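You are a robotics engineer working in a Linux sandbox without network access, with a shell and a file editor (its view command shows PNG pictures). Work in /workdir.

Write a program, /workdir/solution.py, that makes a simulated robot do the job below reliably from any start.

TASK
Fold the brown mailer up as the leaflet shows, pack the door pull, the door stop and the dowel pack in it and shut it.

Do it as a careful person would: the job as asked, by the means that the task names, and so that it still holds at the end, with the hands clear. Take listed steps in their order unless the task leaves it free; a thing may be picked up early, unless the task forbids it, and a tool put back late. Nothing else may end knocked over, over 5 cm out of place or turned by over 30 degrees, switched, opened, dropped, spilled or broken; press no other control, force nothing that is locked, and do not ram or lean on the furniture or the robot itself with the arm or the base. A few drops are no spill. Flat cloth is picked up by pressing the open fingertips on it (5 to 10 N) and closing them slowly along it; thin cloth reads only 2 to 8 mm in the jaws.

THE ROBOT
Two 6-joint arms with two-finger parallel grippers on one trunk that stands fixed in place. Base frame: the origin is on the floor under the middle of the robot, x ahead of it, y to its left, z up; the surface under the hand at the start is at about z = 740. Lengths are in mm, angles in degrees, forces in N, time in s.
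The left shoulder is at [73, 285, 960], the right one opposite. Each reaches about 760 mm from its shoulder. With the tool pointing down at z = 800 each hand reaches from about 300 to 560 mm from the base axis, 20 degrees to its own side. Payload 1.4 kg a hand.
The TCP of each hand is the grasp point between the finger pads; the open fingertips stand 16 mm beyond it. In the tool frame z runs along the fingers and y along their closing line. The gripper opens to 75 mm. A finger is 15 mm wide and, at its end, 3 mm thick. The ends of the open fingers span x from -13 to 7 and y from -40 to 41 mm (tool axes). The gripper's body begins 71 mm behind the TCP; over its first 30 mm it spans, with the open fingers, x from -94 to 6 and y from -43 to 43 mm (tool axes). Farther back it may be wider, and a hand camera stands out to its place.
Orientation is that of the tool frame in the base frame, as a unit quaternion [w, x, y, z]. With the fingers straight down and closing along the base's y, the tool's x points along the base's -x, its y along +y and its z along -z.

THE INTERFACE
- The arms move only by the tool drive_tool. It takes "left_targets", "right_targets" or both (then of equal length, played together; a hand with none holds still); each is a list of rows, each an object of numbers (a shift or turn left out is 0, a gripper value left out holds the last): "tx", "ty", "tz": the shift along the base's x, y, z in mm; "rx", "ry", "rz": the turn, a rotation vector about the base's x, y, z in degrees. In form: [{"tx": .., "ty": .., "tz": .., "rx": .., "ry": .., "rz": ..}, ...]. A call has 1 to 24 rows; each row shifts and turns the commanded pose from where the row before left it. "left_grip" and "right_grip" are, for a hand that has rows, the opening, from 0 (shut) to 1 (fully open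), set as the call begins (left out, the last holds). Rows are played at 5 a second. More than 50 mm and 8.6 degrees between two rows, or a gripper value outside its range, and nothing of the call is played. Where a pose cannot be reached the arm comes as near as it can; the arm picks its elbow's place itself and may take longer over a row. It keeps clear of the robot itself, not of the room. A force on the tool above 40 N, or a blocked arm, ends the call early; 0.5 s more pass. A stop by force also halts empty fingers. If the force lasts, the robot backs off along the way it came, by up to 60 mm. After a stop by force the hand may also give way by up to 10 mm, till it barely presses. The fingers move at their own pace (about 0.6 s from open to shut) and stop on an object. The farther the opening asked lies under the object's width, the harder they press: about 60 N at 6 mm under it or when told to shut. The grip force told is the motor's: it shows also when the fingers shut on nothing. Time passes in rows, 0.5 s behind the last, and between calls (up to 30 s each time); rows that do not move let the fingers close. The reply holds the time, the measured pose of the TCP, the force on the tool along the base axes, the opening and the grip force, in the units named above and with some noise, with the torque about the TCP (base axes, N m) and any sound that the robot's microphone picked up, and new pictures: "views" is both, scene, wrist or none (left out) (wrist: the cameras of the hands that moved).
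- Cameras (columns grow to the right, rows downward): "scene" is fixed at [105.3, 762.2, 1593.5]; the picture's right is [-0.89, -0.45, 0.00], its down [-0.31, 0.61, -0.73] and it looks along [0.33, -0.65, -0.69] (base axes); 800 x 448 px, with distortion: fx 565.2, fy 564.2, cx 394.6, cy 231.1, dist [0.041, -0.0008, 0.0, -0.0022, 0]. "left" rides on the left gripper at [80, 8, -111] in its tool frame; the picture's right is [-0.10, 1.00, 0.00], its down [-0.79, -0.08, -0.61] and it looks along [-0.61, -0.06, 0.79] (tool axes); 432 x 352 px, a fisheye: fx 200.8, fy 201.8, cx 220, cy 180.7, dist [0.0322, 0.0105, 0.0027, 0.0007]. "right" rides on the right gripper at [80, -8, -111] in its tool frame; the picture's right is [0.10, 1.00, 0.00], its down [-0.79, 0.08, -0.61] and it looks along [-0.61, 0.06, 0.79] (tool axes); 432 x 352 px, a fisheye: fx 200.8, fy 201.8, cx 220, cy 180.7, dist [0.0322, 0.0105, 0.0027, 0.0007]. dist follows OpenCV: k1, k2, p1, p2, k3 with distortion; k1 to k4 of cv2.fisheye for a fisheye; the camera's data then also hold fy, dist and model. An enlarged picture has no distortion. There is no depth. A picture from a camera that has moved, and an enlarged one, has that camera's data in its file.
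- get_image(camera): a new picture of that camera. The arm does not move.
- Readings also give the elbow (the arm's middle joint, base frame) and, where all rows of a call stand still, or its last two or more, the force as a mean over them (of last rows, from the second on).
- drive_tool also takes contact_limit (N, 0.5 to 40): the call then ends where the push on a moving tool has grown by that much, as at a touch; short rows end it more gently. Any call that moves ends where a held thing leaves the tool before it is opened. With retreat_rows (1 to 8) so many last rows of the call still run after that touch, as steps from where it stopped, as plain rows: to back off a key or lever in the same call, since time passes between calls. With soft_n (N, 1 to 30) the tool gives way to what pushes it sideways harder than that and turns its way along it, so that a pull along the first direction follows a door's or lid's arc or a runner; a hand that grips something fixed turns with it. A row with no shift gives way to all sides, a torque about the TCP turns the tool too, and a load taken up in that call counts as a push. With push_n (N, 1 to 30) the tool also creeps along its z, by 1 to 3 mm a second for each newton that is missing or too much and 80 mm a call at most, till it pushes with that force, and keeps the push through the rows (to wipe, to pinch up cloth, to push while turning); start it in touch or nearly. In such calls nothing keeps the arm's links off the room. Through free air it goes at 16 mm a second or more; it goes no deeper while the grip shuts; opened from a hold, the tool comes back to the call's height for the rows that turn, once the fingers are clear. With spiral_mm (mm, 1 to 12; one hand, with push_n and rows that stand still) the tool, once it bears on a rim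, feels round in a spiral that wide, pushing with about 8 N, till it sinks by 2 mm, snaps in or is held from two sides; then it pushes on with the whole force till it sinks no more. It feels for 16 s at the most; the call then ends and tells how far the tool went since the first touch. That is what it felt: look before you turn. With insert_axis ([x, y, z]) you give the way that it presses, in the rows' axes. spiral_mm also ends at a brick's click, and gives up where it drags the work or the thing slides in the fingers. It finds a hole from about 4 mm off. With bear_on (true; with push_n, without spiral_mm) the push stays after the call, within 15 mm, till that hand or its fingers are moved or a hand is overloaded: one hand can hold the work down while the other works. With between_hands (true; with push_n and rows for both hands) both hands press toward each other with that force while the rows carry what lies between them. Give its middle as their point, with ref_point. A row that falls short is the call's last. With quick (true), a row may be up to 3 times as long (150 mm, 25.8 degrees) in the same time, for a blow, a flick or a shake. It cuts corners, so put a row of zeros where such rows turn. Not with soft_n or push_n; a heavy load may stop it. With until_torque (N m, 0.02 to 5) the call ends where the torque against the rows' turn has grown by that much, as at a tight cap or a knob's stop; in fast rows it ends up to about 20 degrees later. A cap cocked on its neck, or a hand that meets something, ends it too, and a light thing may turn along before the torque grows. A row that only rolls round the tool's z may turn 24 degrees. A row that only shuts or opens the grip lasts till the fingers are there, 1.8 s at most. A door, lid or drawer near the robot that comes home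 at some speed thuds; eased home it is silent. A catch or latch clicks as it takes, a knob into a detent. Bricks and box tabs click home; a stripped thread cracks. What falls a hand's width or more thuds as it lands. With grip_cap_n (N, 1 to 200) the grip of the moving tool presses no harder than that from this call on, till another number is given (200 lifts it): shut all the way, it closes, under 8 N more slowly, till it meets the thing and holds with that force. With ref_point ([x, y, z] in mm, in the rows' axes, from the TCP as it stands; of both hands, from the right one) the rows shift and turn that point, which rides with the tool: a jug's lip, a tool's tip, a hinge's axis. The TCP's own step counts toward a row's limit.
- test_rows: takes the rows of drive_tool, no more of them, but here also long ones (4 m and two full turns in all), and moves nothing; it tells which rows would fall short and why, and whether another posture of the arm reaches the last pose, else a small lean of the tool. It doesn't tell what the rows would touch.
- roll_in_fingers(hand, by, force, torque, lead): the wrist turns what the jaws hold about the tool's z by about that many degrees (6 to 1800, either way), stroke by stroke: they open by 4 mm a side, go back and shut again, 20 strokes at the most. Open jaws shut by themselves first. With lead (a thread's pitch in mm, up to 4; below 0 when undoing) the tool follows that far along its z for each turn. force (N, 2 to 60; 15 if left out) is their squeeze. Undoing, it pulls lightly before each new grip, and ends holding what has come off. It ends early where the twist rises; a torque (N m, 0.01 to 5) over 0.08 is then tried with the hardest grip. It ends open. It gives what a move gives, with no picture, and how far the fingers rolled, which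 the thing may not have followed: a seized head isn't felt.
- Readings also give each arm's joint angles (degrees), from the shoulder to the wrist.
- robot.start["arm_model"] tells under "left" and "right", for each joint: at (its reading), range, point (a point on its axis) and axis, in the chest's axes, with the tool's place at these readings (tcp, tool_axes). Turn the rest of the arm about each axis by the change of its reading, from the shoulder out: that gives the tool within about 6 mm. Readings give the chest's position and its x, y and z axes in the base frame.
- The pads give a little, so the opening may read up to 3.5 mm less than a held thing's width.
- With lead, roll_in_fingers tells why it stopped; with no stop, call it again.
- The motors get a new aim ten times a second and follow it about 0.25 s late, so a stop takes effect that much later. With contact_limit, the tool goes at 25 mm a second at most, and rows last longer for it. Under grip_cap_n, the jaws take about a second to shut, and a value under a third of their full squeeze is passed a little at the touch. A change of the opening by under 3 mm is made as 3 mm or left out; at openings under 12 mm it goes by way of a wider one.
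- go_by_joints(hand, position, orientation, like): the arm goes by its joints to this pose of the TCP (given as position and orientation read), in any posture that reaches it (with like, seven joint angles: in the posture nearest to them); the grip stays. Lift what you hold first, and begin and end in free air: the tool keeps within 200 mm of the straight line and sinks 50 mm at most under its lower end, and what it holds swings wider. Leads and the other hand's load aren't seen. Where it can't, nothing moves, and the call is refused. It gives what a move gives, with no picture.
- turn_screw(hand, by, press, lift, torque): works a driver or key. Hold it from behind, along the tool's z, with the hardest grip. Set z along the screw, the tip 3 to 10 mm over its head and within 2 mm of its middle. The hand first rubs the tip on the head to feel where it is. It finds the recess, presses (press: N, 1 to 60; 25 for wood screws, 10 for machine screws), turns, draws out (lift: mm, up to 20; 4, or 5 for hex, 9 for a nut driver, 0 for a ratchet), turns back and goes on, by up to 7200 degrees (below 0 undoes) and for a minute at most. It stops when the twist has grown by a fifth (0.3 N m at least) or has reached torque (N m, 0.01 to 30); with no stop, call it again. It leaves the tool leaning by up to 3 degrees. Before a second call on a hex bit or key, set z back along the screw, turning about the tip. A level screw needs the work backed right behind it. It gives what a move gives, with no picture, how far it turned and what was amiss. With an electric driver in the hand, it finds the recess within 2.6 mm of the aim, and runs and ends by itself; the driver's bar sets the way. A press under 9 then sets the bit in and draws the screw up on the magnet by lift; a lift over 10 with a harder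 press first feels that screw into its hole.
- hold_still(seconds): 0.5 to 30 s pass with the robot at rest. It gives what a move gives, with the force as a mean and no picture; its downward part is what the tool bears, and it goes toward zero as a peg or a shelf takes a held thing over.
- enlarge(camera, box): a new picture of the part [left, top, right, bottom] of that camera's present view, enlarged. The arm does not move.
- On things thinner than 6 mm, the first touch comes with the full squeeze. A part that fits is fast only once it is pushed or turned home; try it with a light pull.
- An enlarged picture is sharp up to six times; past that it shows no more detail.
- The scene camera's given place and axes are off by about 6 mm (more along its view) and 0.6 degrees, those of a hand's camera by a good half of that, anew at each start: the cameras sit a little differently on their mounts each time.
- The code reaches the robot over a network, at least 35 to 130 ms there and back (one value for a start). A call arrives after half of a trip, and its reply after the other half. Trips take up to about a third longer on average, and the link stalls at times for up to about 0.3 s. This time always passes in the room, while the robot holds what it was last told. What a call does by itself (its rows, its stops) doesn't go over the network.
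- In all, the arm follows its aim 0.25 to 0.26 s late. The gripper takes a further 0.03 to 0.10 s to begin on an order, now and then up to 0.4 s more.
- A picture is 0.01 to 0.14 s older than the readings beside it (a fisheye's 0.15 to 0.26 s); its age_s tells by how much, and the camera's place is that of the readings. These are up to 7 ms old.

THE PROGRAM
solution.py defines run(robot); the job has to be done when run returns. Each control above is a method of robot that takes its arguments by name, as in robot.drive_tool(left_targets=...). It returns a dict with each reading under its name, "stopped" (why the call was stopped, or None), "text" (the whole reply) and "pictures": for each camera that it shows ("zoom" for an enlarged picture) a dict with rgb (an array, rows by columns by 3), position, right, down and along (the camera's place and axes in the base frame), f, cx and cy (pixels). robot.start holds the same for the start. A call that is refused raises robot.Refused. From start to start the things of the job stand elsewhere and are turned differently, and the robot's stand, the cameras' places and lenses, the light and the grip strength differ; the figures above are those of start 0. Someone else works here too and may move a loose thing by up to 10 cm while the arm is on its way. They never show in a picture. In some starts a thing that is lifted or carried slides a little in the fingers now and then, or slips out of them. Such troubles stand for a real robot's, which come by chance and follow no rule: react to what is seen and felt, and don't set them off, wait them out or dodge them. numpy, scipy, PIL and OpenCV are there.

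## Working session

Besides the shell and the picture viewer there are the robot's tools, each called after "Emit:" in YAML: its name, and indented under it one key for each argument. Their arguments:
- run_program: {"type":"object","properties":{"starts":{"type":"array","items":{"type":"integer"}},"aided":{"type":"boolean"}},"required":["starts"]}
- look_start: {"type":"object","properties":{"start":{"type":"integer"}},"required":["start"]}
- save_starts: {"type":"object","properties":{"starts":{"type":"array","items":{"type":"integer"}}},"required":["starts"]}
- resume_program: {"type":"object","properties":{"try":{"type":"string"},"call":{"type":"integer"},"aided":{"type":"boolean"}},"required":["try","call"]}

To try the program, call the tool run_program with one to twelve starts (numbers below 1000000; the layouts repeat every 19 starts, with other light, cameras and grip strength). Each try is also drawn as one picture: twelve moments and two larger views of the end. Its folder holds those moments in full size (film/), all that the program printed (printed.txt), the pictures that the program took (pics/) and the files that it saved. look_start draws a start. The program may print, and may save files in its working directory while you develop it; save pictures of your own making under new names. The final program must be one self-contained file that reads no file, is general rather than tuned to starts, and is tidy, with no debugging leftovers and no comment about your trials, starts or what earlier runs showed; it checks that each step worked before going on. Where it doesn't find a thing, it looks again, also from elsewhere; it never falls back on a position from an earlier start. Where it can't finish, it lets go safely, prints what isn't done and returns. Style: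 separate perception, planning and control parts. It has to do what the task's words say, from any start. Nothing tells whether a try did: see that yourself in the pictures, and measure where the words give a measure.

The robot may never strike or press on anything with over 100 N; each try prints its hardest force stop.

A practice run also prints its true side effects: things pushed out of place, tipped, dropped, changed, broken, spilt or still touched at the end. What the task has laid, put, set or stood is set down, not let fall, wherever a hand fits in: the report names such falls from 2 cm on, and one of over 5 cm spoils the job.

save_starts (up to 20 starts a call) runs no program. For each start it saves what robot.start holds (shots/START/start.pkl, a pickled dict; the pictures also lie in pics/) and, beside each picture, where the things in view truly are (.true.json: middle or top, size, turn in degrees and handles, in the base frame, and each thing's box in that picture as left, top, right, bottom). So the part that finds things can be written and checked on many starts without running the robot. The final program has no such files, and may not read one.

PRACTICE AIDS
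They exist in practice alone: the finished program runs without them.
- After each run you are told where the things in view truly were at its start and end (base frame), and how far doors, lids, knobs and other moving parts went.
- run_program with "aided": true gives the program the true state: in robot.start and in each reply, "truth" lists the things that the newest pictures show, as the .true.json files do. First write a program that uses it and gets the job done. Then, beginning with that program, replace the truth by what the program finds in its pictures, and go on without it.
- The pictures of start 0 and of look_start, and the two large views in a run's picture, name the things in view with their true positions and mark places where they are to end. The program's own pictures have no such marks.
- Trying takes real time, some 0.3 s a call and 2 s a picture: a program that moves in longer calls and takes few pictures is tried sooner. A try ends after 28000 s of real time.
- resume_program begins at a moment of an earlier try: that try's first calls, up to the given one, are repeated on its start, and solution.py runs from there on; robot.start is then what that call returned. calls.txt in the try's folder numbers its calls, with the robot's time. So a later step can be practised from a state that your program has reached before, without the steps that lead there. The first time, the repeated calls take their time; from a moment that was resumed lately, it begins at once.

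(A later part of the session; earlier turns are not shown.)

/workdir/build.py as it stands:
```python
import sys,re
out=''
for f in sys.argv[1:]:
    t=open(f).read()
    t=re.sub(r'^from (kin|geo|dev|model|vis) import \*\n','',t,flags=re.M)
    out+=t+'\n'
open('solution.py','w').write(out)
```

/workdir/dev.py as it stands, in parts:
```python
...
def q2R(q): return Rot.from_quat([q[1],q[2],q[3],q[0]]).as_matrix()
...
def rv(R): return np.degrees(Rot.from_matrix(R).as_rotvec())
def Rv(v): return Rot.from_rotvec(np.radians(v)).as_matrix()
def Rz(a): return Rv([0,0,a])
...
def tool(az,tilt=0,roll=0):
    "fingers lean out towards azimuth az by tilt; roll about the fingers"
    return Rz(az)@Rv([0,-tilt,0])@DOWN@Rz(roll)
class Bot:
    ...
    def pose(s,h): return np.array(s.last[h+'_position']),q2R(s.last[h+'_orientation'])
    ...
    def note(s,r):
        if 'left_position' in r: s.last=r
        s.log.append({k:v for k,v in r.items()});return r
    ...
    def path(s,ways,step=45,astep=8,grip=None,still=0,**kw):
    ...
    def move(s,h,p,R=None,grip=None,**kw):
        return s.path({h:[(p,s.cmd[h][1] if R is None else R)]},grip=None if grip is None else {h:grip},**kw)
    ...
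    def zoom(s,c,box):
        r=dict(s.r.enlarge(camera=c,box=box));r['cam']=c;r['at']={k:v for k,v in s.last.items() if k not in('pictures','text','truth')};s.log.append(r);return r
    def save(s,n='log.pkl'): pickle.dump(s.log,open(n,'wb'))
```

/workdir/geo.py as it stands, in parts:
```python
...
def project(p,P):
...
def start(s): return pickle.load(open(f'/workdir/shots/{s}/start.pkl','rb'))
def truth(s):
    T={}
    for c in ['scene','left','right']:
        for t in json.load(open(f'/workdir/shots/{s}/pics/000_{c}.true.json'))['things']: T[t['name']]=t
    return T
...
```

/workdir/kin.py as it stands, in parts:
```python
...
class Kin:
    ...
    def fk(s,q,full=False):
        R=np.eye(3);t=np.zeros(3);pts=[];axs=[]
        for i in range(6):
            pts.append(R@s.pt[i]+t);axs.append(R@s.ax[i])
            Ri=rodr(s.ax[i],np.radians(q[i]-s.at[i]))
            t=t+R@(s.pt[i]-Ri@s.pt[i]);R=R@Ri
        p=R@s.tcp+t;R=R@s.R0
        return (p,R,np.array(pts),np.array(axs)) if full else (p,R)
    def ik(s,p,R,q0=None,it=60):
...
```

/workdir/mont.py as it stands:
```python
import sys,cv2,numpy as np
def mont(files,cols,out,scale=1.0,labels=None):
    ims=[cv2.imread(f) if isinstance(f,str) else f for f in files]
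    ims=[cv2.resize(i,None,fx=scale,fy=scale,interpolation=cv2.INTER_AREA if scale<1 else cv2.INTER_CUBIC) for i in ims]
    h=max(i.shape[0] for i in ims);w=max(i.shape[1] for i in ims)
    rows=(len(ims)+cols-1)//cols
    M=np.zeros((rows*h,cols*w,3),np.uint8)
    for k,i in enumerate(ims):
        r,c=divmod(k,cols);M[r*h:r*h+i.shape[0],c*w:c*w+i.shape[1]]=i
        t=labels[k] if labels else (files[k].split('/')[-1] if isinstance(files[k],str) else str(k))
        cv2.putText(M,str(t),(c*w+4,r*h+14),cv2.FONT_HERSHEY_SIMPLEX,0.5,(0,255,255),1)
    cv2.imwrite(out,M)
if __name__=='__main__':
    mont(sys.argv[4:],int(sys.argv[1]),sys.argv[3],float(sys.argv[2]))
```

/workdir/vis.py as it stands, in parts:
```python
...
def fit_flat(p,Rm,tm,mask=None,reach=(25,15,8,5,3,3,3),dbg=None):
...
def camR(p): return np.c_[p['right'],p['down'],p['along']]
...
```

```bash
cd /workdir
cat > a1.py <<'E'
from dev import *
from vis import *
from scipy.optimize import least_squares
np.set_printoptions(precision=2,suppress=True,linewidth=200)
for s in (7,17):
  L=pickle.load(open(f'runs/005_start{s}/log.pkl','rb'));d=start(s);T=truth(s)
  m=T['brown mailer'];Rm=Rz(m['yaw']);tm=np.array([*m['centre'][:2],741.5])
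  D={'left':[],'right':[]};K={h:Kin(d['arm_model'][h]) for h in D}
  for r in L:
    if 'cmd' in r:
        h=r['cmd'][0];c=r['pictures'][h];Rt=q2R(r[h+'_orientation']);pt=np.array(r[h+'_position'])
        f,n,e=fit_flat(c,Rm,tm)
        q=np.array(r[h+'_joint angles'])[J];q,_=K[h].ik(pt,Rt,q);qc,_=K[h].ik(*r['cmd'][1:],q)
        if n>100 and e<.35: D[h].append(dict(q=q,qc=qc,cp=Rt.T@(c['position']-pt),cR=Rt.T@camR(c),P=f['position'],R=camR(f),n=n))
  pickle.dump((D,K),open(f'tmp/cal{s}.pkl','wb'))
  for h in D:
    print(s,h,len(D[h]));print(np.array([np.r_[x['qc']-x['q'],x['cp']] for x in D[h]])[:12])
E
python3 a1.py
```

```text
7 left 22
[[   0.02    1.12   -1.33   -0.4     0.65    0.19   80.5     7.78 -110.44]
 [   0.3     1.93   -2.07    1.15   -1.07   -0.56   80.23    7.69 -110.1 ]
 [  -0.18   -1.07    0.74   -0.91    0.27    0.49   80.47    7.39 -110.26]
 [  -0.01    1.38   -1.54    0.88   -0.77   -0.77   80.      8.02 -110.3 ]
 [   0.07   -0.02   -0.04   -0.67    0.6     0.53   80.09    7.84 -110.73]
 [   0.03   -0.79    0.05    1.15   -1.14    0.23   80.51    8.06 -110.52]
 [   0.17    1.64   -1.95    1.15    0.47    0.51   80.34    7.77 -110.38]
 [  -0.81   -0.86    0.36   -0.91    0.67   -0.04   80.24    7.55 -110.45]
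 [   0.36    1.07   -1.44    0.69    0.6     0.5    80.22    7.55 -110.77]
 [  -0.29    2.08   -2.66    1.74   -1.08   -0.82   80.3     8.07 -110.66]
 [  -0.24    1.38   -0.4     0.59    0.53    0.73   80.37    7.63 -110.39]
 [   0.11    1.32   -1.14   -0.83    0.9    -0.17   80.88    7.81 -110.34]]
7 right 22
[[   0.22    1.11   -0.85   -1.17    0.39    0.79   80.32   -6.96 -111.07]
 [   0.2    -1.24    1.12    0.08   -0.86    0.47   80.66   -7.06 -110.9 ]
 [  -0.65    1.     -1.23    0.75    0.37    0.44   81.     -7.3  -110.89]
 [  -0.4    -1.11    0.58    0.61   -0.52   -0.66   80.13   -7.25 -111.03]
 [   0.03    0.73   -1.14    0.98   -0.75   -0.83   79.74   -7.43 -110.69]
 [   0.56   -1.33    1.15   -1.47    0.68    0.64   79.66   -7.49 -110.47]
 [  -0.32    1.02   -1.37    0.91    0.55    0.82   80.03   -7.26 -111.08]
 [  -0.5    -0.87    0.36    0.98   -0.78    0.38   80.37   -7.32 -110.65]
 [  -0.45    1.5    -2.18    1.1     0.62    0.31   80.21   -6.94 -110.79]
 [  -0.4    -1.18    0.63   -0.67   -0.38   -0.67   79.33   -7.45 -110.88]
 [  -0.13    1.07   -1.28    0.67   -0.54    1.09   80.38   -6.95 -110.97]
 [   0.21   -1.27    0.25   -0.14    0.38   -0.75   79.71   -7.57 -110.75]]
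17 left 22
[[  -0.26    1.23   -1.54    0.93    0.79    0.51   80.28    7.84 -110.03]
 [   0.05   -1.17    0.64   -0.91   -1.03   -0.9    80.49    8.35 -110.37]
 [   0.21    1.39   -1.21    0.62   -0.71   -0.69   80.59    7.97 -109.98]
 [   0.2    -1.16    0.3    -0.76    0.68    0.64   80.45    8.09 -110.15]
 [   0.45   -1.33    0.37    0.93   -0.76    0.95   80.44    7.86 -110.6 ]
 [   0.37    0.09   -0.79    1.12    1.18    0.88   80.58    8.16 -110.19]
 [   0.27    1.63   -1.56    0.93    1.06    0.78   80.26    7.63 -110.4 ]
 [  -0.1     1.79   -0.04    1.51   -0.76   -0.52   80.61    7.96 -110.33]
 [   0.25   -1.41    0.41   -0.96    0.67    0.9    80.49    8.34 -110.3 ]
 [  -0.11   -0.75   -0.98    1.61    0.9     0.93   79.76    7.92 -110.24]
 [  -0.1     2.9    -3.67    0.06   -0.63   -0.4    80.36    7.8  -110.4 ]
 [   0.09   -1.07    0.34    0.69    0.13    1.     80.23    8.21 -110.39]]
17 right 22
[[   0.11    1.25   -1.22   -0.94   -0.58   -0.75   81.39   -7.14 -111.19]
 [   0.27    1.25   -1.03    0.29   -0.87    0.37   80.5    -8.65 -111.15]
 [   0.1    -0.99    0.25   -0.54    0.17   -0.79   80.97   -7.53 -111.39]
 [   0.24    2.01   -2.26    1.38   -0.54   -0.94   80.84   -7.02 -110.75]
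 [  -0.4    -0.94    0.65   -1.15    0.79    0.24   81.4    -7.01 -111.05]
 [   0.03   -0.56   -1.34    1.13   -0.87   -1.06   80.73   -7.05 -111.19]
 [  -0.51    3.05   -5.36    2.93   -0.83    0.35   81.1    -7.54 -111.35]
 [   0.4    -0.58    0.39   -0.72    0.44   -0.47   80.71   -7.52 -111.37]
 [  -0.5     2.23   -2.38    1.25    1.12    0.69   80.95   -7.54 -110.81]
 [  -0.34   -0.92   -0.34   -0.23   -0.73    0.4    80.46   -9.02 -110.83]
 [   0.1    -0.73    0.01   -0.66    0.76    0.39   80.34   -8.74 -111.08]
 [  -0.42   -0.41   -1.51    0.6    -0.55   -0.57   80.8    -7.87 -111.5 ]]
```

```bash
cd /workdir; cat > a2.py <<'E'
from dev import *
from vis import *
from scipy.optimize import least_squares
np.set_printoptions(precision=2,suppress=True,linewidth=200)
def grav(k,q):
    p,R,pts,axs=k.fk(q,True)
    ms=[(1,1.2,(pts[1]+pts[2])/2),(2,1.0,(pts[2]+pts[3])/2),(3,0.45,pts[3]*.3+pts[4]*.7),(4,.35,pts[5]),(5,.7,pts[5]+R[:,2]*40)]
    return np.array([sum(np.cross(c-pts[j],[0,0,-9.81e-3*m])@axs[j] for i,m,c in ms if i>=j) for j in range(6)])
for s in (7,17):
  D,K=pickle.load(open(f'tmp/cal{s}.pkl','rb'))
  for mode in ['off','off+sag','off+sag+back','off+sag+sin','off+sag+back+sin+base']:
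    def res(x,show=False):
        out=[]
        for i,h in enumerate(D):
            y=x[3+i*40:3+i*40+40];k=K[h]
            cp=np.mean([d['cp'] for d in D[h]],0);cR=Rot.from_matrix([d['cR'] for d in D[h]]).mean().as_matrix();o=[]
            for d in D[h]:
                if 'g' not in d:d['g']=grav(k,d['q'])
                q=d['q']+y[:6]
                if 'sag' in mode:q=q+y[12:18]*d['g']
                if 'back' in mode:q=q+y[18:24]*np.tanh((d['qc']-d['q'])/.2)
                if 'sin' in mode:q=q+y[24:30]*np.radians(d['q']-[0,30,90,50,90,0])
                p,R=k.fk(q)
                if 'base' in mode: Rb=Rv(y[33:36]);p=Rb@(p-k.pt[0])+k.pt[0]+y[30:33];R=Rb@R
                P=p+R@(cp+y[6:9]);Rc=R@Rv(y[9:12])@cR
                Pm=Rz(x[2])@(d['P']-[400,0,0])+[400+x[0],x[1],0]
                o.append(np.r_[P-Pm,4*rv(Rc@(Rz(x[2])@d['R']).T)])
            o=np.array(o);out+=list(o.ravel())
            if show:print('  ',h,'rms',np.sqrt((o**2).mean(0))/[1,1,1,4,4,4],'off',y[:6],'cam',y[6:12],'\n      sag',y[12:18],'back',y[18:24],'sin',y[24:30],y[30:36])
        pr=np.r_[[1,1,1.5],np.tile(np.r_[[.1]*6,[.1]*3,[.5]*3,[.3]*28],2)]
        return np.r_[out,x*pr]
    r=least_squares(res,np.zeros(83),max_nfev=6);print(s,mode,r.x[:3]);res(r.x,True)
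E
python3 a2.py
```

```text
7 off [4.28 3.73 0.66]
   left rms [1.04 0.95 0.71 0.28 0.22 0.25] off [-1.66  0.2   0.18  0.35 -0.7   2.98] cam [-4.89  2.16  2.27 -0.02  0.52 -0.33] 
      sag [-0. -0.  0.  0.  0. -0.] back [-0. -0.  0.  0. -0. -0.] sin [-0. -0.  0. -0.  0.  0.] [ 0.  0.  0. -0.  0.  0.]
   right rms [1.17 0.94 1.   0.26 0.23 0.21] off [ 1.4  -0.74  1.37 -3.8   0.63 -2.19] cam [ 2.6  -1.06 -4.48  0.02 -0.11 -0.01] 
      sag [0. 0. 0. 0. 0. 0.] back [0. 0. 0. 0. 0. 0.] sin [0. 0. 0. 0. 0. 0.] [0. 0. 0. 0. 0. 0.]
7 off+sag [3.86 3.26 0.55]
   left rms [0.88 0.98 0.66 0.17 0.14 0.24] off [-1.58  0.1  -1.05  0.4  -0.81  2.93] cam [-4.81  2.37  3.81 -0.14  0.48 -0.35] 
      sag [-0.    0.    0.19  0.85  1.16 -0.  ] back [-0. -0.  0.  0.  0.  0.] sin [-0.  0.  0. -0.  0. -0.] [ 0. -0.  0. -0. -0.  0.]
   right rms [1.15 1.05 0.6  0.21 0.17 0.21] off [ 1.39 -2.04  1.81 -3.71  0.65 -2.1 ] cam [ 2.59 -0.99 -2.43  0.01 -0.13 -0.01] 
      sag [-0.    0.11 -0.07  0.59  1.38 -0.  ] back [0. 0. 0. 0. 0. 0.] sin [0. 0. 0. 0. 0. 0.] [0. 0. 0. 0. 0. 0.]
7 off+sag+back [3.91 3.39 0.63]
   left rms [0.64 0.84 0.59 0.15 0.14 0.14] off [-1.55  0.13 -1.33  0.33 -0.71  3.05] cam [-4.81  2.39  3.13 -0.1   0.46 -0.36] 
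      sag [0.   0.   0.27 0.61 0.41 0.  ] back [-0.15 -0.07 -0.08 -0.07 -0.18 -0.18] sin [ 0.  0. -0.  0. -0. -0.] [ 0.  0. -0.  0. -0.  0.]
   right rms [0.97 0.97 0.64 0.2  0.15 0.12] off [ 1.38 -2.02  1.44 -3.62  0.62 -2.13] cam [ 2.64 -0.99 -2.58  0.01 -0.11 -0.01] 
      sag [ 0.    0.11 -0.01  0.45  0.85 -0.  ] back [-0.13 -0.05 -0.06 -0.1  -0.11 -0.12] sin [0. 0. 0. 0. 0. 0.] [0. 0. 0. 0. 0. 0.]
7 off+sag+sin [3.33 2.03 0.46]
   left rms [0.85 1.   0.66 0.18 0.15 0.18] off [-1.23  0.89 -1.55  0.45 -0.8   3.  ] cam [-4.73  2.45  3.49 -0.14  0.49 -0.36] 
      sag [-0.   -0.07  0.27  0.67  0.07 -0.  ] back [-0. -0. -0. -0.  0. -0.] sin [-0.28  0.45 -0.01 -0.13 -0.7  -0.17] [-0. -0. -0.  0.  0.  0.]
   right rms [0.92 0.92 0.77 0.22 0.17 0.22] off [ 1.04 -1.3   2.97 -3.96  0.65 -2.1 ] cam [ 2.79 -0.85 -3.21  0.03 -0.12 -0.03] 
      sag [ 0.   -0.   -0.19  0.37  0.75 -0.  ] back [ 0. -0. -0. -0.  0. -0.] sin [ 0.4  -0.   -0.9  -0.79 -0.38 -0.12] [0. 0. 0. 0. 0. 0.]
7 off+sag+back+sin+base [0.62 0.29 0.33]
   left rms [0.62 0.81 0.49 0.09 0.13 0.12] off [-0.94  1.72 -1.39  0.28 -1.03  3.19] cam [-4.7   2.45  3.43 -0.09  0.36 -0.36] 
      sag [ 0.   -0.06  0.28  0.47  0.34 -0.  ] back [-0.16 -0.08 -0.08 -0.11 -0.13 -0.18] sin [-0.21  0.41  0.01  0.   -0.41 -0.07] [-0.78 -0.22  0.93 -0.12 -0.87  0.1 ]
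   right rms [0.64 0.62 0.62 0.14 0.13 0.1 ] off [ 0.88 -0.54  1.31 -3.71  0.29 -2.04] cam [ 2.59 -0.98 -2.92  0.06 -0.14 -0.01] 
      sag [ 0.    0.08 -0.07  0.32  0.42 -0.  ] back [-0.16 -0.07 -0.01 -0.06 -0.12 -0.14] sin [ 0.15 -0.37 -0.46 -0.39 -0.33  0.04] [-6.08 -3.05  0.75  0.12 -0.72  0.1 ]
17 off [ 3.06 -7.33 -1.98]
   left rms [1.5  1.05 1.51 0.29 0.33 0.25] off [ 1.87 -1.02  1.91 -4.39  0.62 -1.12] cam [-3.16  1.99 -0.64 -0.02 -0.04 -0.14] 
      sag [-0.  0.  0. -0.  0. -0.] back [-0.  0.  0.  0.  0.  0.] sin [ 0.  0. -0. -0.  0. -0.] [-0. -0.  0.  0.  0.  0.]
   right rms [1.08 1.15 1.   0.29 0.24 0.28] off [-0.69  0.76 -0.63  1.84  1.88  1.15] cam [ 1.46  0.52 -1.25  0.11  0.05 -0.01] 
      sag [0. 0. 0. 0. 0. 0.] back [0. 0. 0. 0. 0. 0.] sin [0. 0. 0. 0. 0. 0.] [0. 0. 0. 0. 0. 0.]
17 off+sag [ 2.55 -7.31 -2.01]
   left rms [1.36 1.05 1.35 0.29 0.28 0.24] off [ 1.94 -1.54 -1.1  -4.18  0.66 -1.11] cam [-3.29  2.16  0.84 -0.09 -0.09 -0.16] 
      sag [ 0.    0.03  0.6  -0.04  1.63  0.  ] back [-0.  0. -0. -0. -0. -0.] sin [ 0. -0.  0. -0.  0.  0.] [-0.  0. -0.  0.  0. -0.]
   right rms [0.99 1.1  1.   0.26 0.21 0.27] off [-0.64  0.1  -0.16  1.79  1.89  1.22] cam [ 1.54  0.5   0.05  0.11  0.03 -0.  ] 
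      sag [ 0.    0.05 -0.09  0.65  0.78  0.  ] back [0. 0. 0. 0. 0. 0.] sin [0. 0. 0. 0. 0. 0.] [0. 0. 0. 0. 0. 0.]
17 off+sag+back [ 2.9  -7.   -1.97]
   left rms [1.17 1.08 1.29 0.28 0.27 0.18] off [ 1.95 -1.2  -2.1  -4.17  0.67 -1.09] cam [-3.27  2.39  0.45 -0.1  -0.1  -0.18] 
      sag [-0.   -0.    0.78 -0.15  1.08 -0.  ] back [-0.1  -0.02 -0.15 -0.08 -0.13 -0.12] sin [-0. -0.  0.  0.  0. -0.] [ 0. -0. -0.  0.  0.  0.]
   right rms [0.95 0.95 0.92 0.24 0.22 0.14] off [-0.64  0.16 -0.99  1.81  1.87  1.18] cam [ 1.7   0.43 -0.24  0.09  0.09  0.  ] 
      sag [0.   0.06 0.04 0.53 0.31 0.  ] back [-0.18 -0.09 -0.02 -0.03 -0.11 -0.12] sin [0. 0. 0. 0. 0. 0.] [0. 0. 0. 0. 0. 0.]
17 off+sag+sin [ 3.04 -5.74 -1.83]
   left rms [1.37 0.88 1.46 0.28 0.26 0.21] off [ 1.42 -2.6  -0.59 -3.71  0.69 -1.14] cam [-2.51  1.92  1.73 -0.03 -0.05 -0.13] 
      sag [ 0.    0.13  0.47 -0.6   0.27  0.  ] back [-0.  0. -0. -0. -0. -0.] sin [ 0.52 -0.93 -0.39 -1.07 -0.81 -0.26] [ 0. -0. -0. -0.  0.  0.]
   right rms [0.83 1.04 0.8  0.26 0.2  0.24] off [-0.09  4.23 -3.77  1.86  1.91  1.18] cam [ 1.35  0.4  -1.05  0.1   0.03  0.  ] 
      sag [-0.   -0.36  0.53  0.46 -0.38  0.  ] back [-0. -0. -0.  0. -0. -0.] sin [-0.77  2.96  0.73  0.71 -0.68 -0.07] [0. 0. 0. 0. 0. 0.]
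17 off+sag+back+sin+base [ 0.62 -0.68 -1.19]
   left rms [1.05 0.67 0.88 0.18 0.19 0.16] off [ 0.79  1.97 -4.97 -2.9  -0.01 -1.23] cam [-2.38  2.28  2.75 -0.13 -0.25 -0.16] 
      sag [-0.   -0.08  0.9  -0.25 -0.08 -0.  ] back [-0.16 -0.05 -0.13 -0.05 -0.15 -0.11] sin [ 0.02  0.6   0.56 -0.46 -0.96 -0.1 ] [-10.55   3.4    0.61  -0.13  -1.31  -0.09]
   right rms [0.73 0.93 0.45 0.13 0.14 0.14] off [-0.09  6.09 -2.29  1.11  1.51  0.96] cam [ 1.8   0.44 -0.    0.1   0.01 -0.01] 
      sag [-0.   -0.54  0.48  0.76  0.04  0.  ] back [-0.18 -0.05 -0.02 -0.03 -0.14 -0.11] sin [-0.09  3.72  0.07  0.5  -0.41 -0.06] [ 3.69  4.2   1.94  0.1  -0.96 -0.01]
```

```bash
cd /workdir
cat > e4.py <<'E'
from dev import *
from geo import *
def run(robot):
    b=Bot(robot)
    b.path({'left':[([300,300,900],tool(0))],'right':[([250,-380,950],tool(0))]},still=2)
    sc=robot.start['pictures']['scene']
    def zoomat(P,w):
        uv,_=project(sc,P);b.zoom('scene',[int(uv[0]-w),int(uv[1]-w*0.56),int(uv[0]+w),int(uv[1]+w*.56)])
    for P,R,g in [([380,200,790],tool(0),0),([380,200,790],tool(80),0),([380,200,790],tool(80),1),([380,200,790],tool(-90),0.3)]:
        b.move('left',P,R,grip=g,still=4);p,R=b.pose('left');zoomat(p-R[:,2]*70,130);zoomat(p-R[:,2]*15,60)
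    b.save()
E
python3 build.py kin.py geo.py dev.py e4.py
```

```text
(no output)
```

Emit:
run_program:
  starts: [2]

```text
start 2: the program ran to its end; ended at 17 s after 14 calls; force stops 0; side effects: none; picture: runs/006_start2/film.png
truly, at the start (base frame, mm): brown mailer middle [381.0, -34.0, 741.0], turned 21.0 degrees; door pull middle [468.0, 334.0, 748.0], turned 106.0 degrees; brown mailer inside top [380.0, -30.0, 743.0], turned 21.0 degrees; door stop middle [218.0, -373.0, 748.0], turned -53.0 degrees; dowel pack middle [570.0, -373.0, 748.0], turned -101.0 degrees; brown mailer left front ear middle [293.0, -175.0, 741.0], turned to -0.0 degrees (shut 90.0, open 0.0); brown mailer left back ear middle [220.0, 9.0, 741.0], turned to 0.0 degrees (shut 90.0, open 0.0); brown mailer back wall middle [344.0, 60.0, 741.0], turned to -0.0 degrees (shut 90.0, open 0.0); brown mailer left lid wing middle [192.0, 107.0, 741.0], turned to 0.0 degrees (shut 90.0, open 0.0); brown mailer lid middle [308.0, 152.0, 741.0], turned to -0.0 degrees (shut 90.0, open 0.0); brown mailer front wall middle [418.0, -128.0, 741.0], turned to 0.0 degrees (shut 90.0, open 0.0); brown mailer left outer wall middle [246.0, -87.0, 741.0], turned to 0.0 degrees (shut 90.0, open 0.0); brown mailer left wall top middle [209.0, -102.0, 741.0], turned to 0.0 degrees (shut 90.0, open 0.0); brown mailer left inner wall middle [172.0, -116.0, 741.0], turned to 0.0 degrees (shut 90.0, open 0.0); brown mailer tuck flap middle [274.0, 240.0, 741.0], turned to -0.0 degrees (shut 90.0, open 0.0); brown mailer right back ear middle [470.0, 107.0, 741.0], turned to 0.0 degrees (shut 90.0, open 0.0)
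truly, at the end (base frame, mm): brown mailer middle [381.0, -34.0, 741.0], turned 21.0 degrees; door pull middle [468.0, 334.0, 748.0], turned 106.0 degrees; brown mailer inside top [380.0, -30.0, 743.0], turned 21.0 degrees; door stop middle [218.0, -373.0, 748.0], turned -53.0 degrees; dowel pack middle [570.0, -373.0, 748.0], turned -101.0 degrees; brown mailer right lid wing middle [424.0, 197.0, 741.0], turned to 0.0 degrees (shut 90.0, open 0.0); brown mailer lid middle [308.0, 152.0, 741.0], turned to -0.0 degrees (shut 90.0, open 0.0); brown mailer tuck flap middle [274.0, 240.0, 741.0], turned to -0.0 degrees (shut 90.0, open 0.0); brown mailer right back ear middle [470.0, 107.0, 741.0], turned to 0.0 degrees (shut 90.0, open 0.0); brown mailer back wall middle [344.0, 60.0, 741.0], turned to -0.0 degrees (shut 90.0, open 0.0); brown mailer left lid wing middle [192.0, 107.0, 741.0], turned to 0.0 degrees (shut 90.0, open 0.0); brown mailer right outer wall middle [516.0, 19.0, 741.0], turned to 0.0 degrees (shut 90.0, open 0.0); brown mailer right wall top middle [553.0, 33.0, 741.0], turned to 0.0 degrees (shut 90.0, open 0.0); brown mailer left back ear middle [220.0, 9.0, 741.0], turned to 0.0 degrees (shut 90.0, open 0.0); brown mailer right inner wall middle [590.0, 47.0, 741.0], turned to 0.0 degrees (shut 90.0, open 0.0); brown mailer left front ear middle [293.0, -175.0, 741.0], turned to -0.0 degrees (shut 90.0, open 0.0)
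truly, parts that move: brown mailer left front ear turns from 90 (shut) to 0 (open) degrees: -0 at the start, -0 to -0 on the way, -0 at the end; brown mailer left back ear turns from 90 (shut) to 0 (open) degrees: 0 at the start, 0 to 0 on the way, 0 at the end; brown mailer back wall turns from 90 (shut) to 0 (open) degrees: -0 at the start, -0 to -0 on the way, -0 at the end; brown mailer left lid wing turns from 90 (shut) to 0 (open) degrees: 0 at the start, 0 to 0 on the way, 0 at the end; brown mailer lid turns from 90 (shut) to 0 (open) degrees: -0 at the start, -0 to -0 on the way, -0 at the end; brown mailer front wall turns from 90 (shut) to 0 (open) degrees: 0 at the start, 0 to 0 on the way, 0 at the end; brown mailer left outer wall turns from 90 (shut) to 0 (open) degrees: 0 at the start, 0 to 0 on the way, 0 at the end; brown mailer left wall top turns from 90 (shut) to 0 (open) degrees: 0 at the start, 0 to 0 on the way, 0 at the end
```

```bash
cd /workdir; python3 - <<'E'
from dev import *
from geo import *
from mont import mont
L=pickle.load(open('runs/006_start2/log.pkl','rb'))
ims=[]
for r in L:
    if 'zoom' in r.get('pictures',{}):
        z=r['pictures']['zoom'];im=(255*(z['rgb'][...,::-1]/255.)**0.55).astype('u1').copy()
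        p=np.array(r['at']['left_position']);d=(p-z['position'])@z['along'];s=z['f']/d
        cv2.line(im,(20,430),(20+int(20*s),430),(0,255,0),2);cv2.putText(im,'20mm=%.0fpx'%(20*s),(20,420),0,.5,(0,255,0))
        ims.append(im[:,100:700] if 0 else im)
mont(ims,2,'tmp/a.png')
E
```

```text
(no output)
```

View /workdir/tmp/a.png

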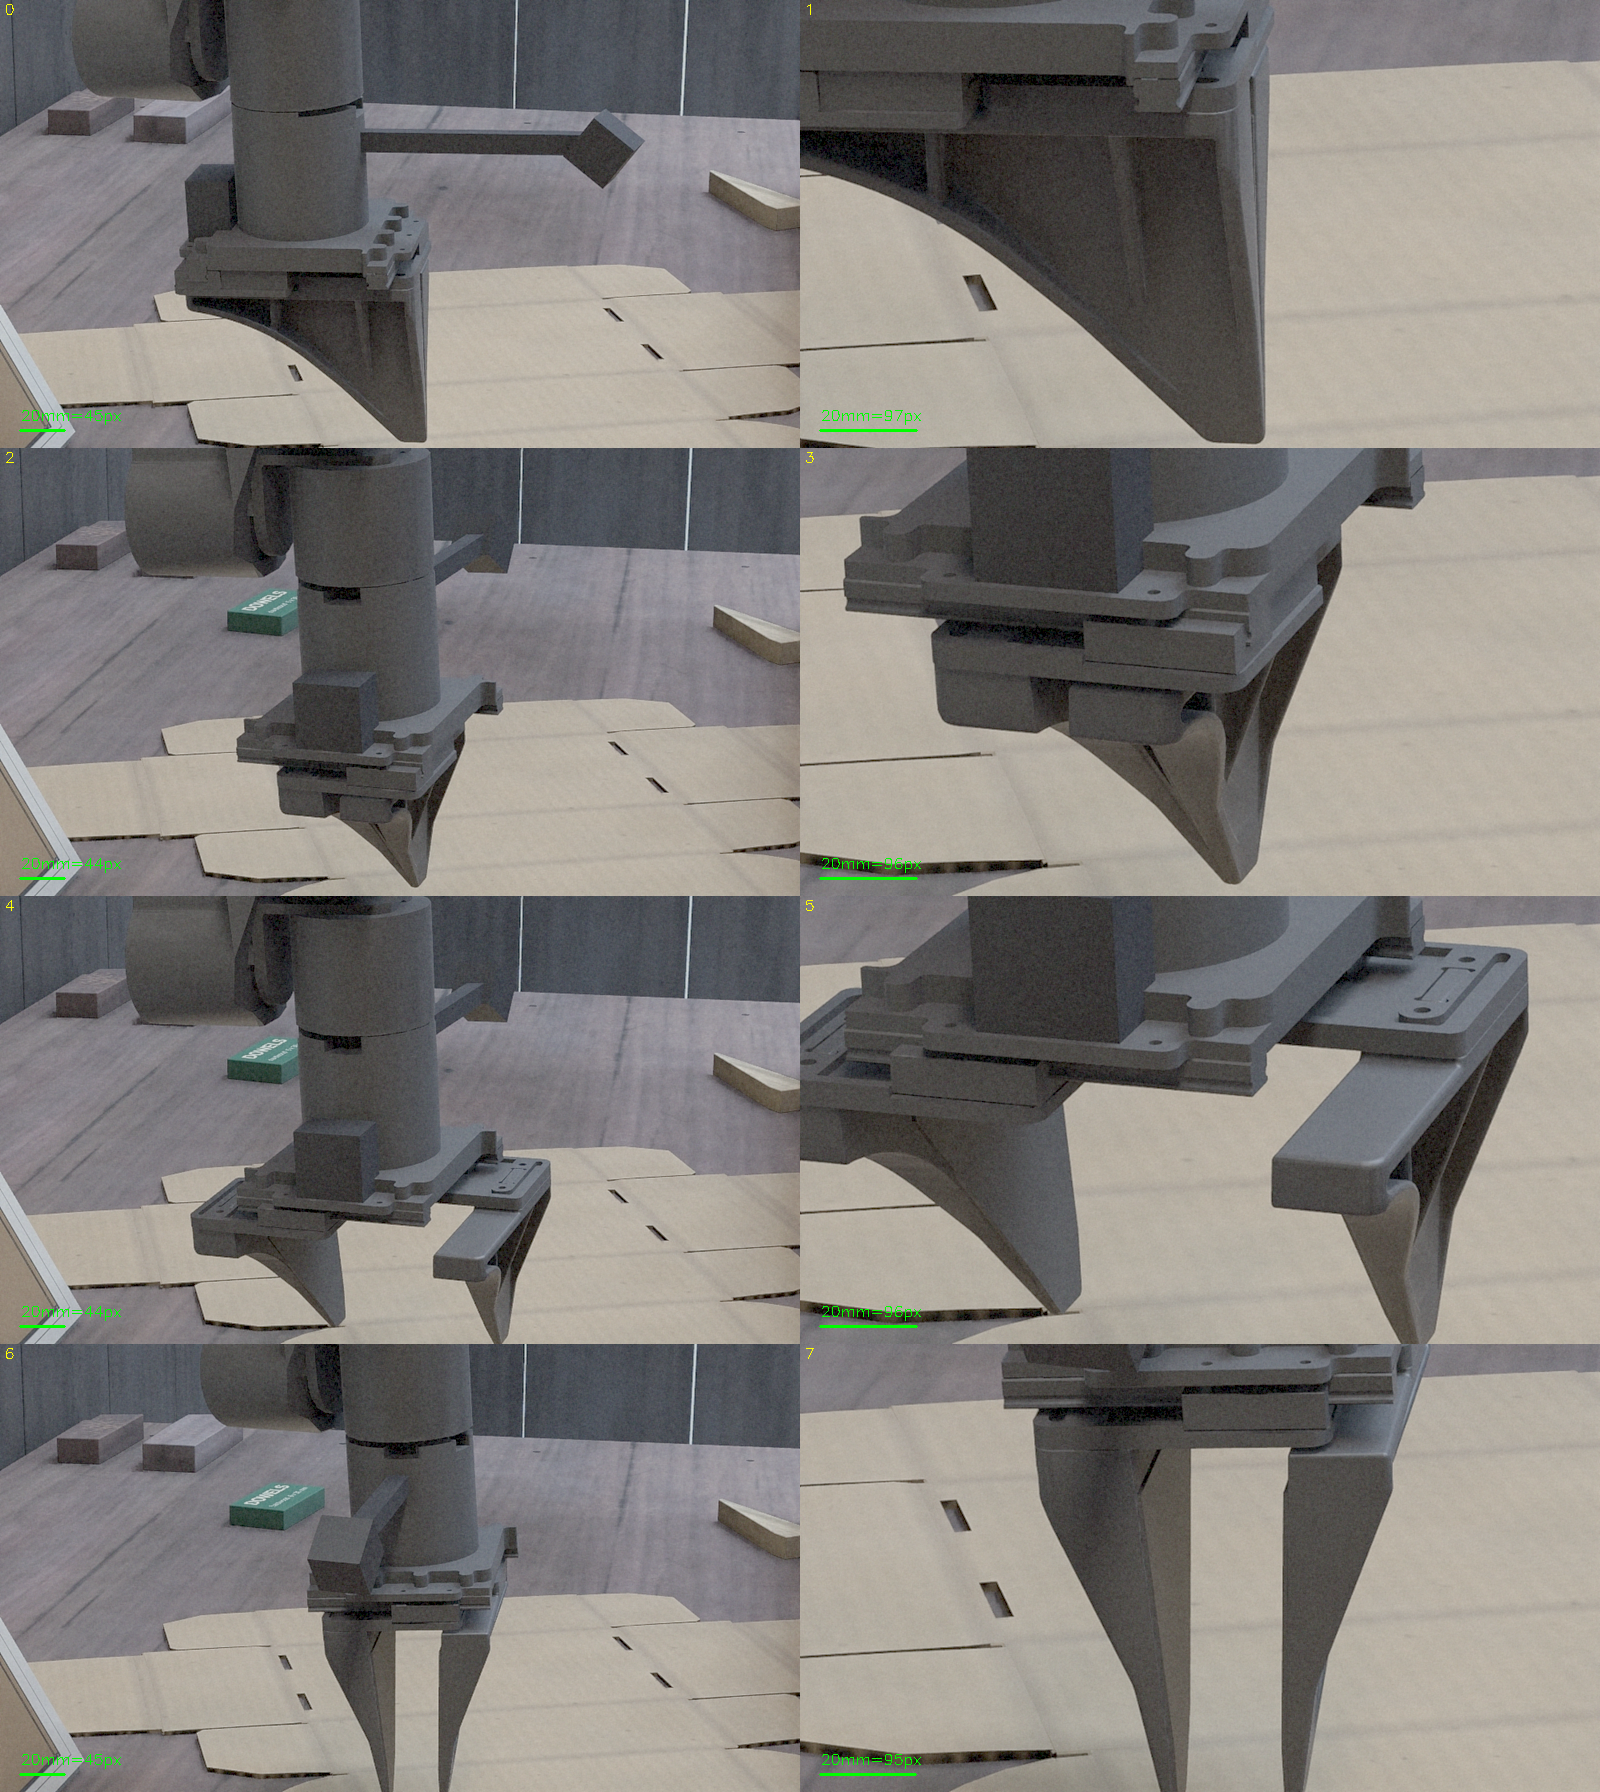

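```bash
cd /workdir
python3 - <<'E'
from dev import *
from geo import *
np.set_printoptions(precision=2,suppress=True,linewidth=200)
for s in (7,17):
  L=pickle.load(open(f'runs/005_start{s}/log.pkl','rb'));d=start(s)
  for h in('left','right'):
    k=Kin(d['arm_model'][h]);A=[];B=[]
    for r in L:
        if 'cmd' in r and r['cmd'][0]==h:
            Rt=q2R(r[h+'_orientation']);pt=np.array(r[h+'_position'])
            q,_=k.ik(pt,Rt,np.array(r[h+'_joint angles'])[J]);qc,_=k.ik(*r['cmd'][1:],q)
            p,R,pts,axs=k.fk(q,True)
            tau=np.cross(axs,p-pts)@np.array(r[h+'_mean force'])/1000+axs@np.array(r[h+'_wrist_torque'])
            A.append(np.radians(qc-q));B.append(-tau)
    A=np.array(A);B=np.array(B)
    print(s,h,[np.polyfit(A[:,j],B[:,j],1).round(2).tolist() for j in range(6)],[np.corrcoef(A[:,j],B[:,j])[0,1].round(2) for j in range(6)])
print(np.c_[np.degrees(A),B])
E
```

```text
7 left [[21.09, -0.02], [-9.4, -0.08], [41.76, 0.23], [-20.53, -0.2], [2.59, -0.0], [4.8, -0.01]] [np.float64(0.51), np.float64(-0.6), np.float64(0.9), np.float64(-0.49), np.float64(0.58), np.float64(0.54)]
7 right [[14.97, -0.03], [-14.58, -0.13], [37.4, 0.39], [-22.1, 0.12], [2.54, 0.02], [1.54, 0.01]] [np.float64(0.43), np.float64(-0.87), np.float64(0.86), np.float64(-0.52), np.float64(0.37), np.float64(0.2)]
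17 left [[10.0, 0.06], [-14.51, 0.02], [43.26, 0.59], [-14.98, 0.08], [2.2, -0.02], [4.89, -0.01]] [np.float64(0.23), np.float64(-0.81), np.float64(0.82), np.float64(-0.23), np.float64(0.49), np.float64(0.59)]
17 right [[20.76, 0.04], [-10.08, -0.08], [25.45, 0.37], [-21.99, 0.03], [1.85, -0.01], [-0.15, -0.01]] [np.float64(0.46), np.float64(-0.69), np.float64(0.73), np.float64(-0.64), np.float64(0.32), np.float64(-0.02)]
[[ 0.11  1.25 -1.22 -0.94 -0.58 -0.75  0.17 -0.35 -0.95 -0.6  -0.07 -0.11]
 [ 0.27  1.25 -1.03  0.29 -0.87  0.37  0.07 -0.46 -1.15 -0.74 -0.16  0.19]
 [ 0.1  -0.99  0.25 -0.54  0.17 -0.79  0.02  0.12  0.81  0.57  0.    0.06]
 [ 0.24  2.01 -2.26  1.38 -0.54 -0.94  0.3  -0.41 -1.02 -0.84 -0.1  -0.17]
 [-0.4  -0.94  0.65 -1.15  0.79  0.24 -0.04 -0.06  0.47  0.33  0.07  0.11]
 [ 0.03 -0.56 -1.34  1.13 -0.87 -1.06  0.22 -0.48 -0.55 -0.17 -0.09 -0.06]
 [-0.51  3.05 -5.36  2.93 -0.83  0.35 -0.64 -0.51 -0.82 -0.85  0.13 -0.05]
 [ 0.4  -0.58  0.39 -0.72  0.44 -0.47  0.18  0.05  0.55  0.41 -0.02  0.04]
 [-0.5   2.23 -2.38  1.25  1.12  0.69  0.26 -0.44 -0.99 -0.78  0.01 -0.1 ]
 [-0.34 -0.92 -0.34 -0.23 -0.73  0.4   0.31  0.31  1.    0.8  -0.02 -0.12]
 [ 0.1  -0.73  0.01 -0.66  0.76  0.39  0.07  0.14  0.88  0.64 -0.02 -0.08]
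 [-0.42 -0.41 -1.51  0.6  -0.55 -0.57 -0.17 -0.5  -0.4  -0.07  0.09 -0.07]
 [-0.09  2.05 -2.23  0.97  0.33  0.23  0.12 -0.44 -1.1  -0.74 -0.03  0.06]
 [-0.2   1.82 -2.29  1.36 -1.08 -0.69 -0.38 -0.63 -1.1  -0.76  0.04 -0.01]
 [-0.16 -0.63 -0.79 -0.15  0.86 -0.87 -0.42  0.27  1.02  0.91  0.04  0.12]
 [-0.53 -0.56  0.2  -0.87 -0.78  0.48 -0.11  0.24  0.9   0.67  0.01 -0.08]
 [ 0.27  1.8  -1.89 -0.57 -0.85 -0.58  0.07 -0.56 -1.16 -0.89 -0.07  0.03]
 [ 0.03  1.01  0.55  0.56  0.25 -1.09  0.22  0.31  0.25  0.09 -0.06 -0.01]
 [-0.08 -0.24 -0.38 -0.42 -1.13 -0.8   0.23  0.07  0.75  0.57 -0.14  0.04]
 [ 0.28  0.54 -1.6   1.14  0.65 -0.73  0.06 -0.21 -0.46 -0.25  0.02 -0.02]
 [-0.65  0.25 -0.46 -0.5   0.22  0.34 -0.23  0.03  0.24  0.18  0.11 -0.01]
 [ 0.19 -0.88  0.24 -0.92  0.59  0.34 -0.02  0.1   0.76  0.55 -0.02 -0.03]]
```

```bash
cd /workdir; python3 - <<'E'
from dev import *
from geo import *
np.set_printoptions(precision=2,suppress=True,linewidth=200)
d=start(7);k=Kin(d['arm_model']['right'])
q,_=k.ik(np.array([354.4,-331,756.]),tool(0),[0,30,110,30,90,0]);qc,_=k.ik(np.array([354.4,-331,746.]),tool(0),q)
p,R,pts,axs=k.fk(q,True);Jm=np.c_[np.cross(axs,p-pts)/1000,axs]
print(q,qc-q);print(Jm)
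for kp in([80,80,80,10,10,10],[80,80,80,40,10,10],[80,80,80,20,10,10]):
    tau=np.radians(qc-q)*kp;print(tau,np.linalg.solve(Jm,-tau),np.linalg.lstsq(Jm[:,:3],-tau,rcond=None)[0])
L=pickle.load(open('runs/003_start7/log.pkl','rb'))
for r in L[-16:]:print(r.get('right_mean force'),r['right_wrist_torque'])
E
```

```text
[ -5.24  33.72 116.65  29.63  90.    -5.24] [ 0.    1.64  0.28 -1.92  0.    0.  ]
[[ 0.03  0.29 -0.    0.    0.    1.  ]
 [-0.2   0.02 -0.28  0.09  1.    0.  ]
 [-0.42  0.04 -0.13  0.09  1.   -0.  ]
 [-0.24  0.02  0.04  0.09  1.    0.  ]
 [-0.02 -0.17  0.   -1.    0.09  0.  ]
 [ 0.    0.04  0.    0.    0.   -1.  ]]
[ 0.    2.3   0.39 -0.34  0.    0.  ] [-3.45  0.32  7.83 -0.05 -0.84  0.01] [-1.09  0.16  8.53]
[ 0.    2.3   0.39 -1.34  0.    0.  ] [-1.19  0.11 11.23  0.1   0.55  0.  ] [-2.76  0.34 10.77]
[ 0.    2.3   0.39 -0.67  0.    0.  ] [-2.7   0.25  8.97  0.   -0.38  0.01] [-1.64  0.22  9.27]Traceback (most recent call last):
  File "<stdin>", line 11, in <module>
KeyError: 'right_wrist_torque'
```

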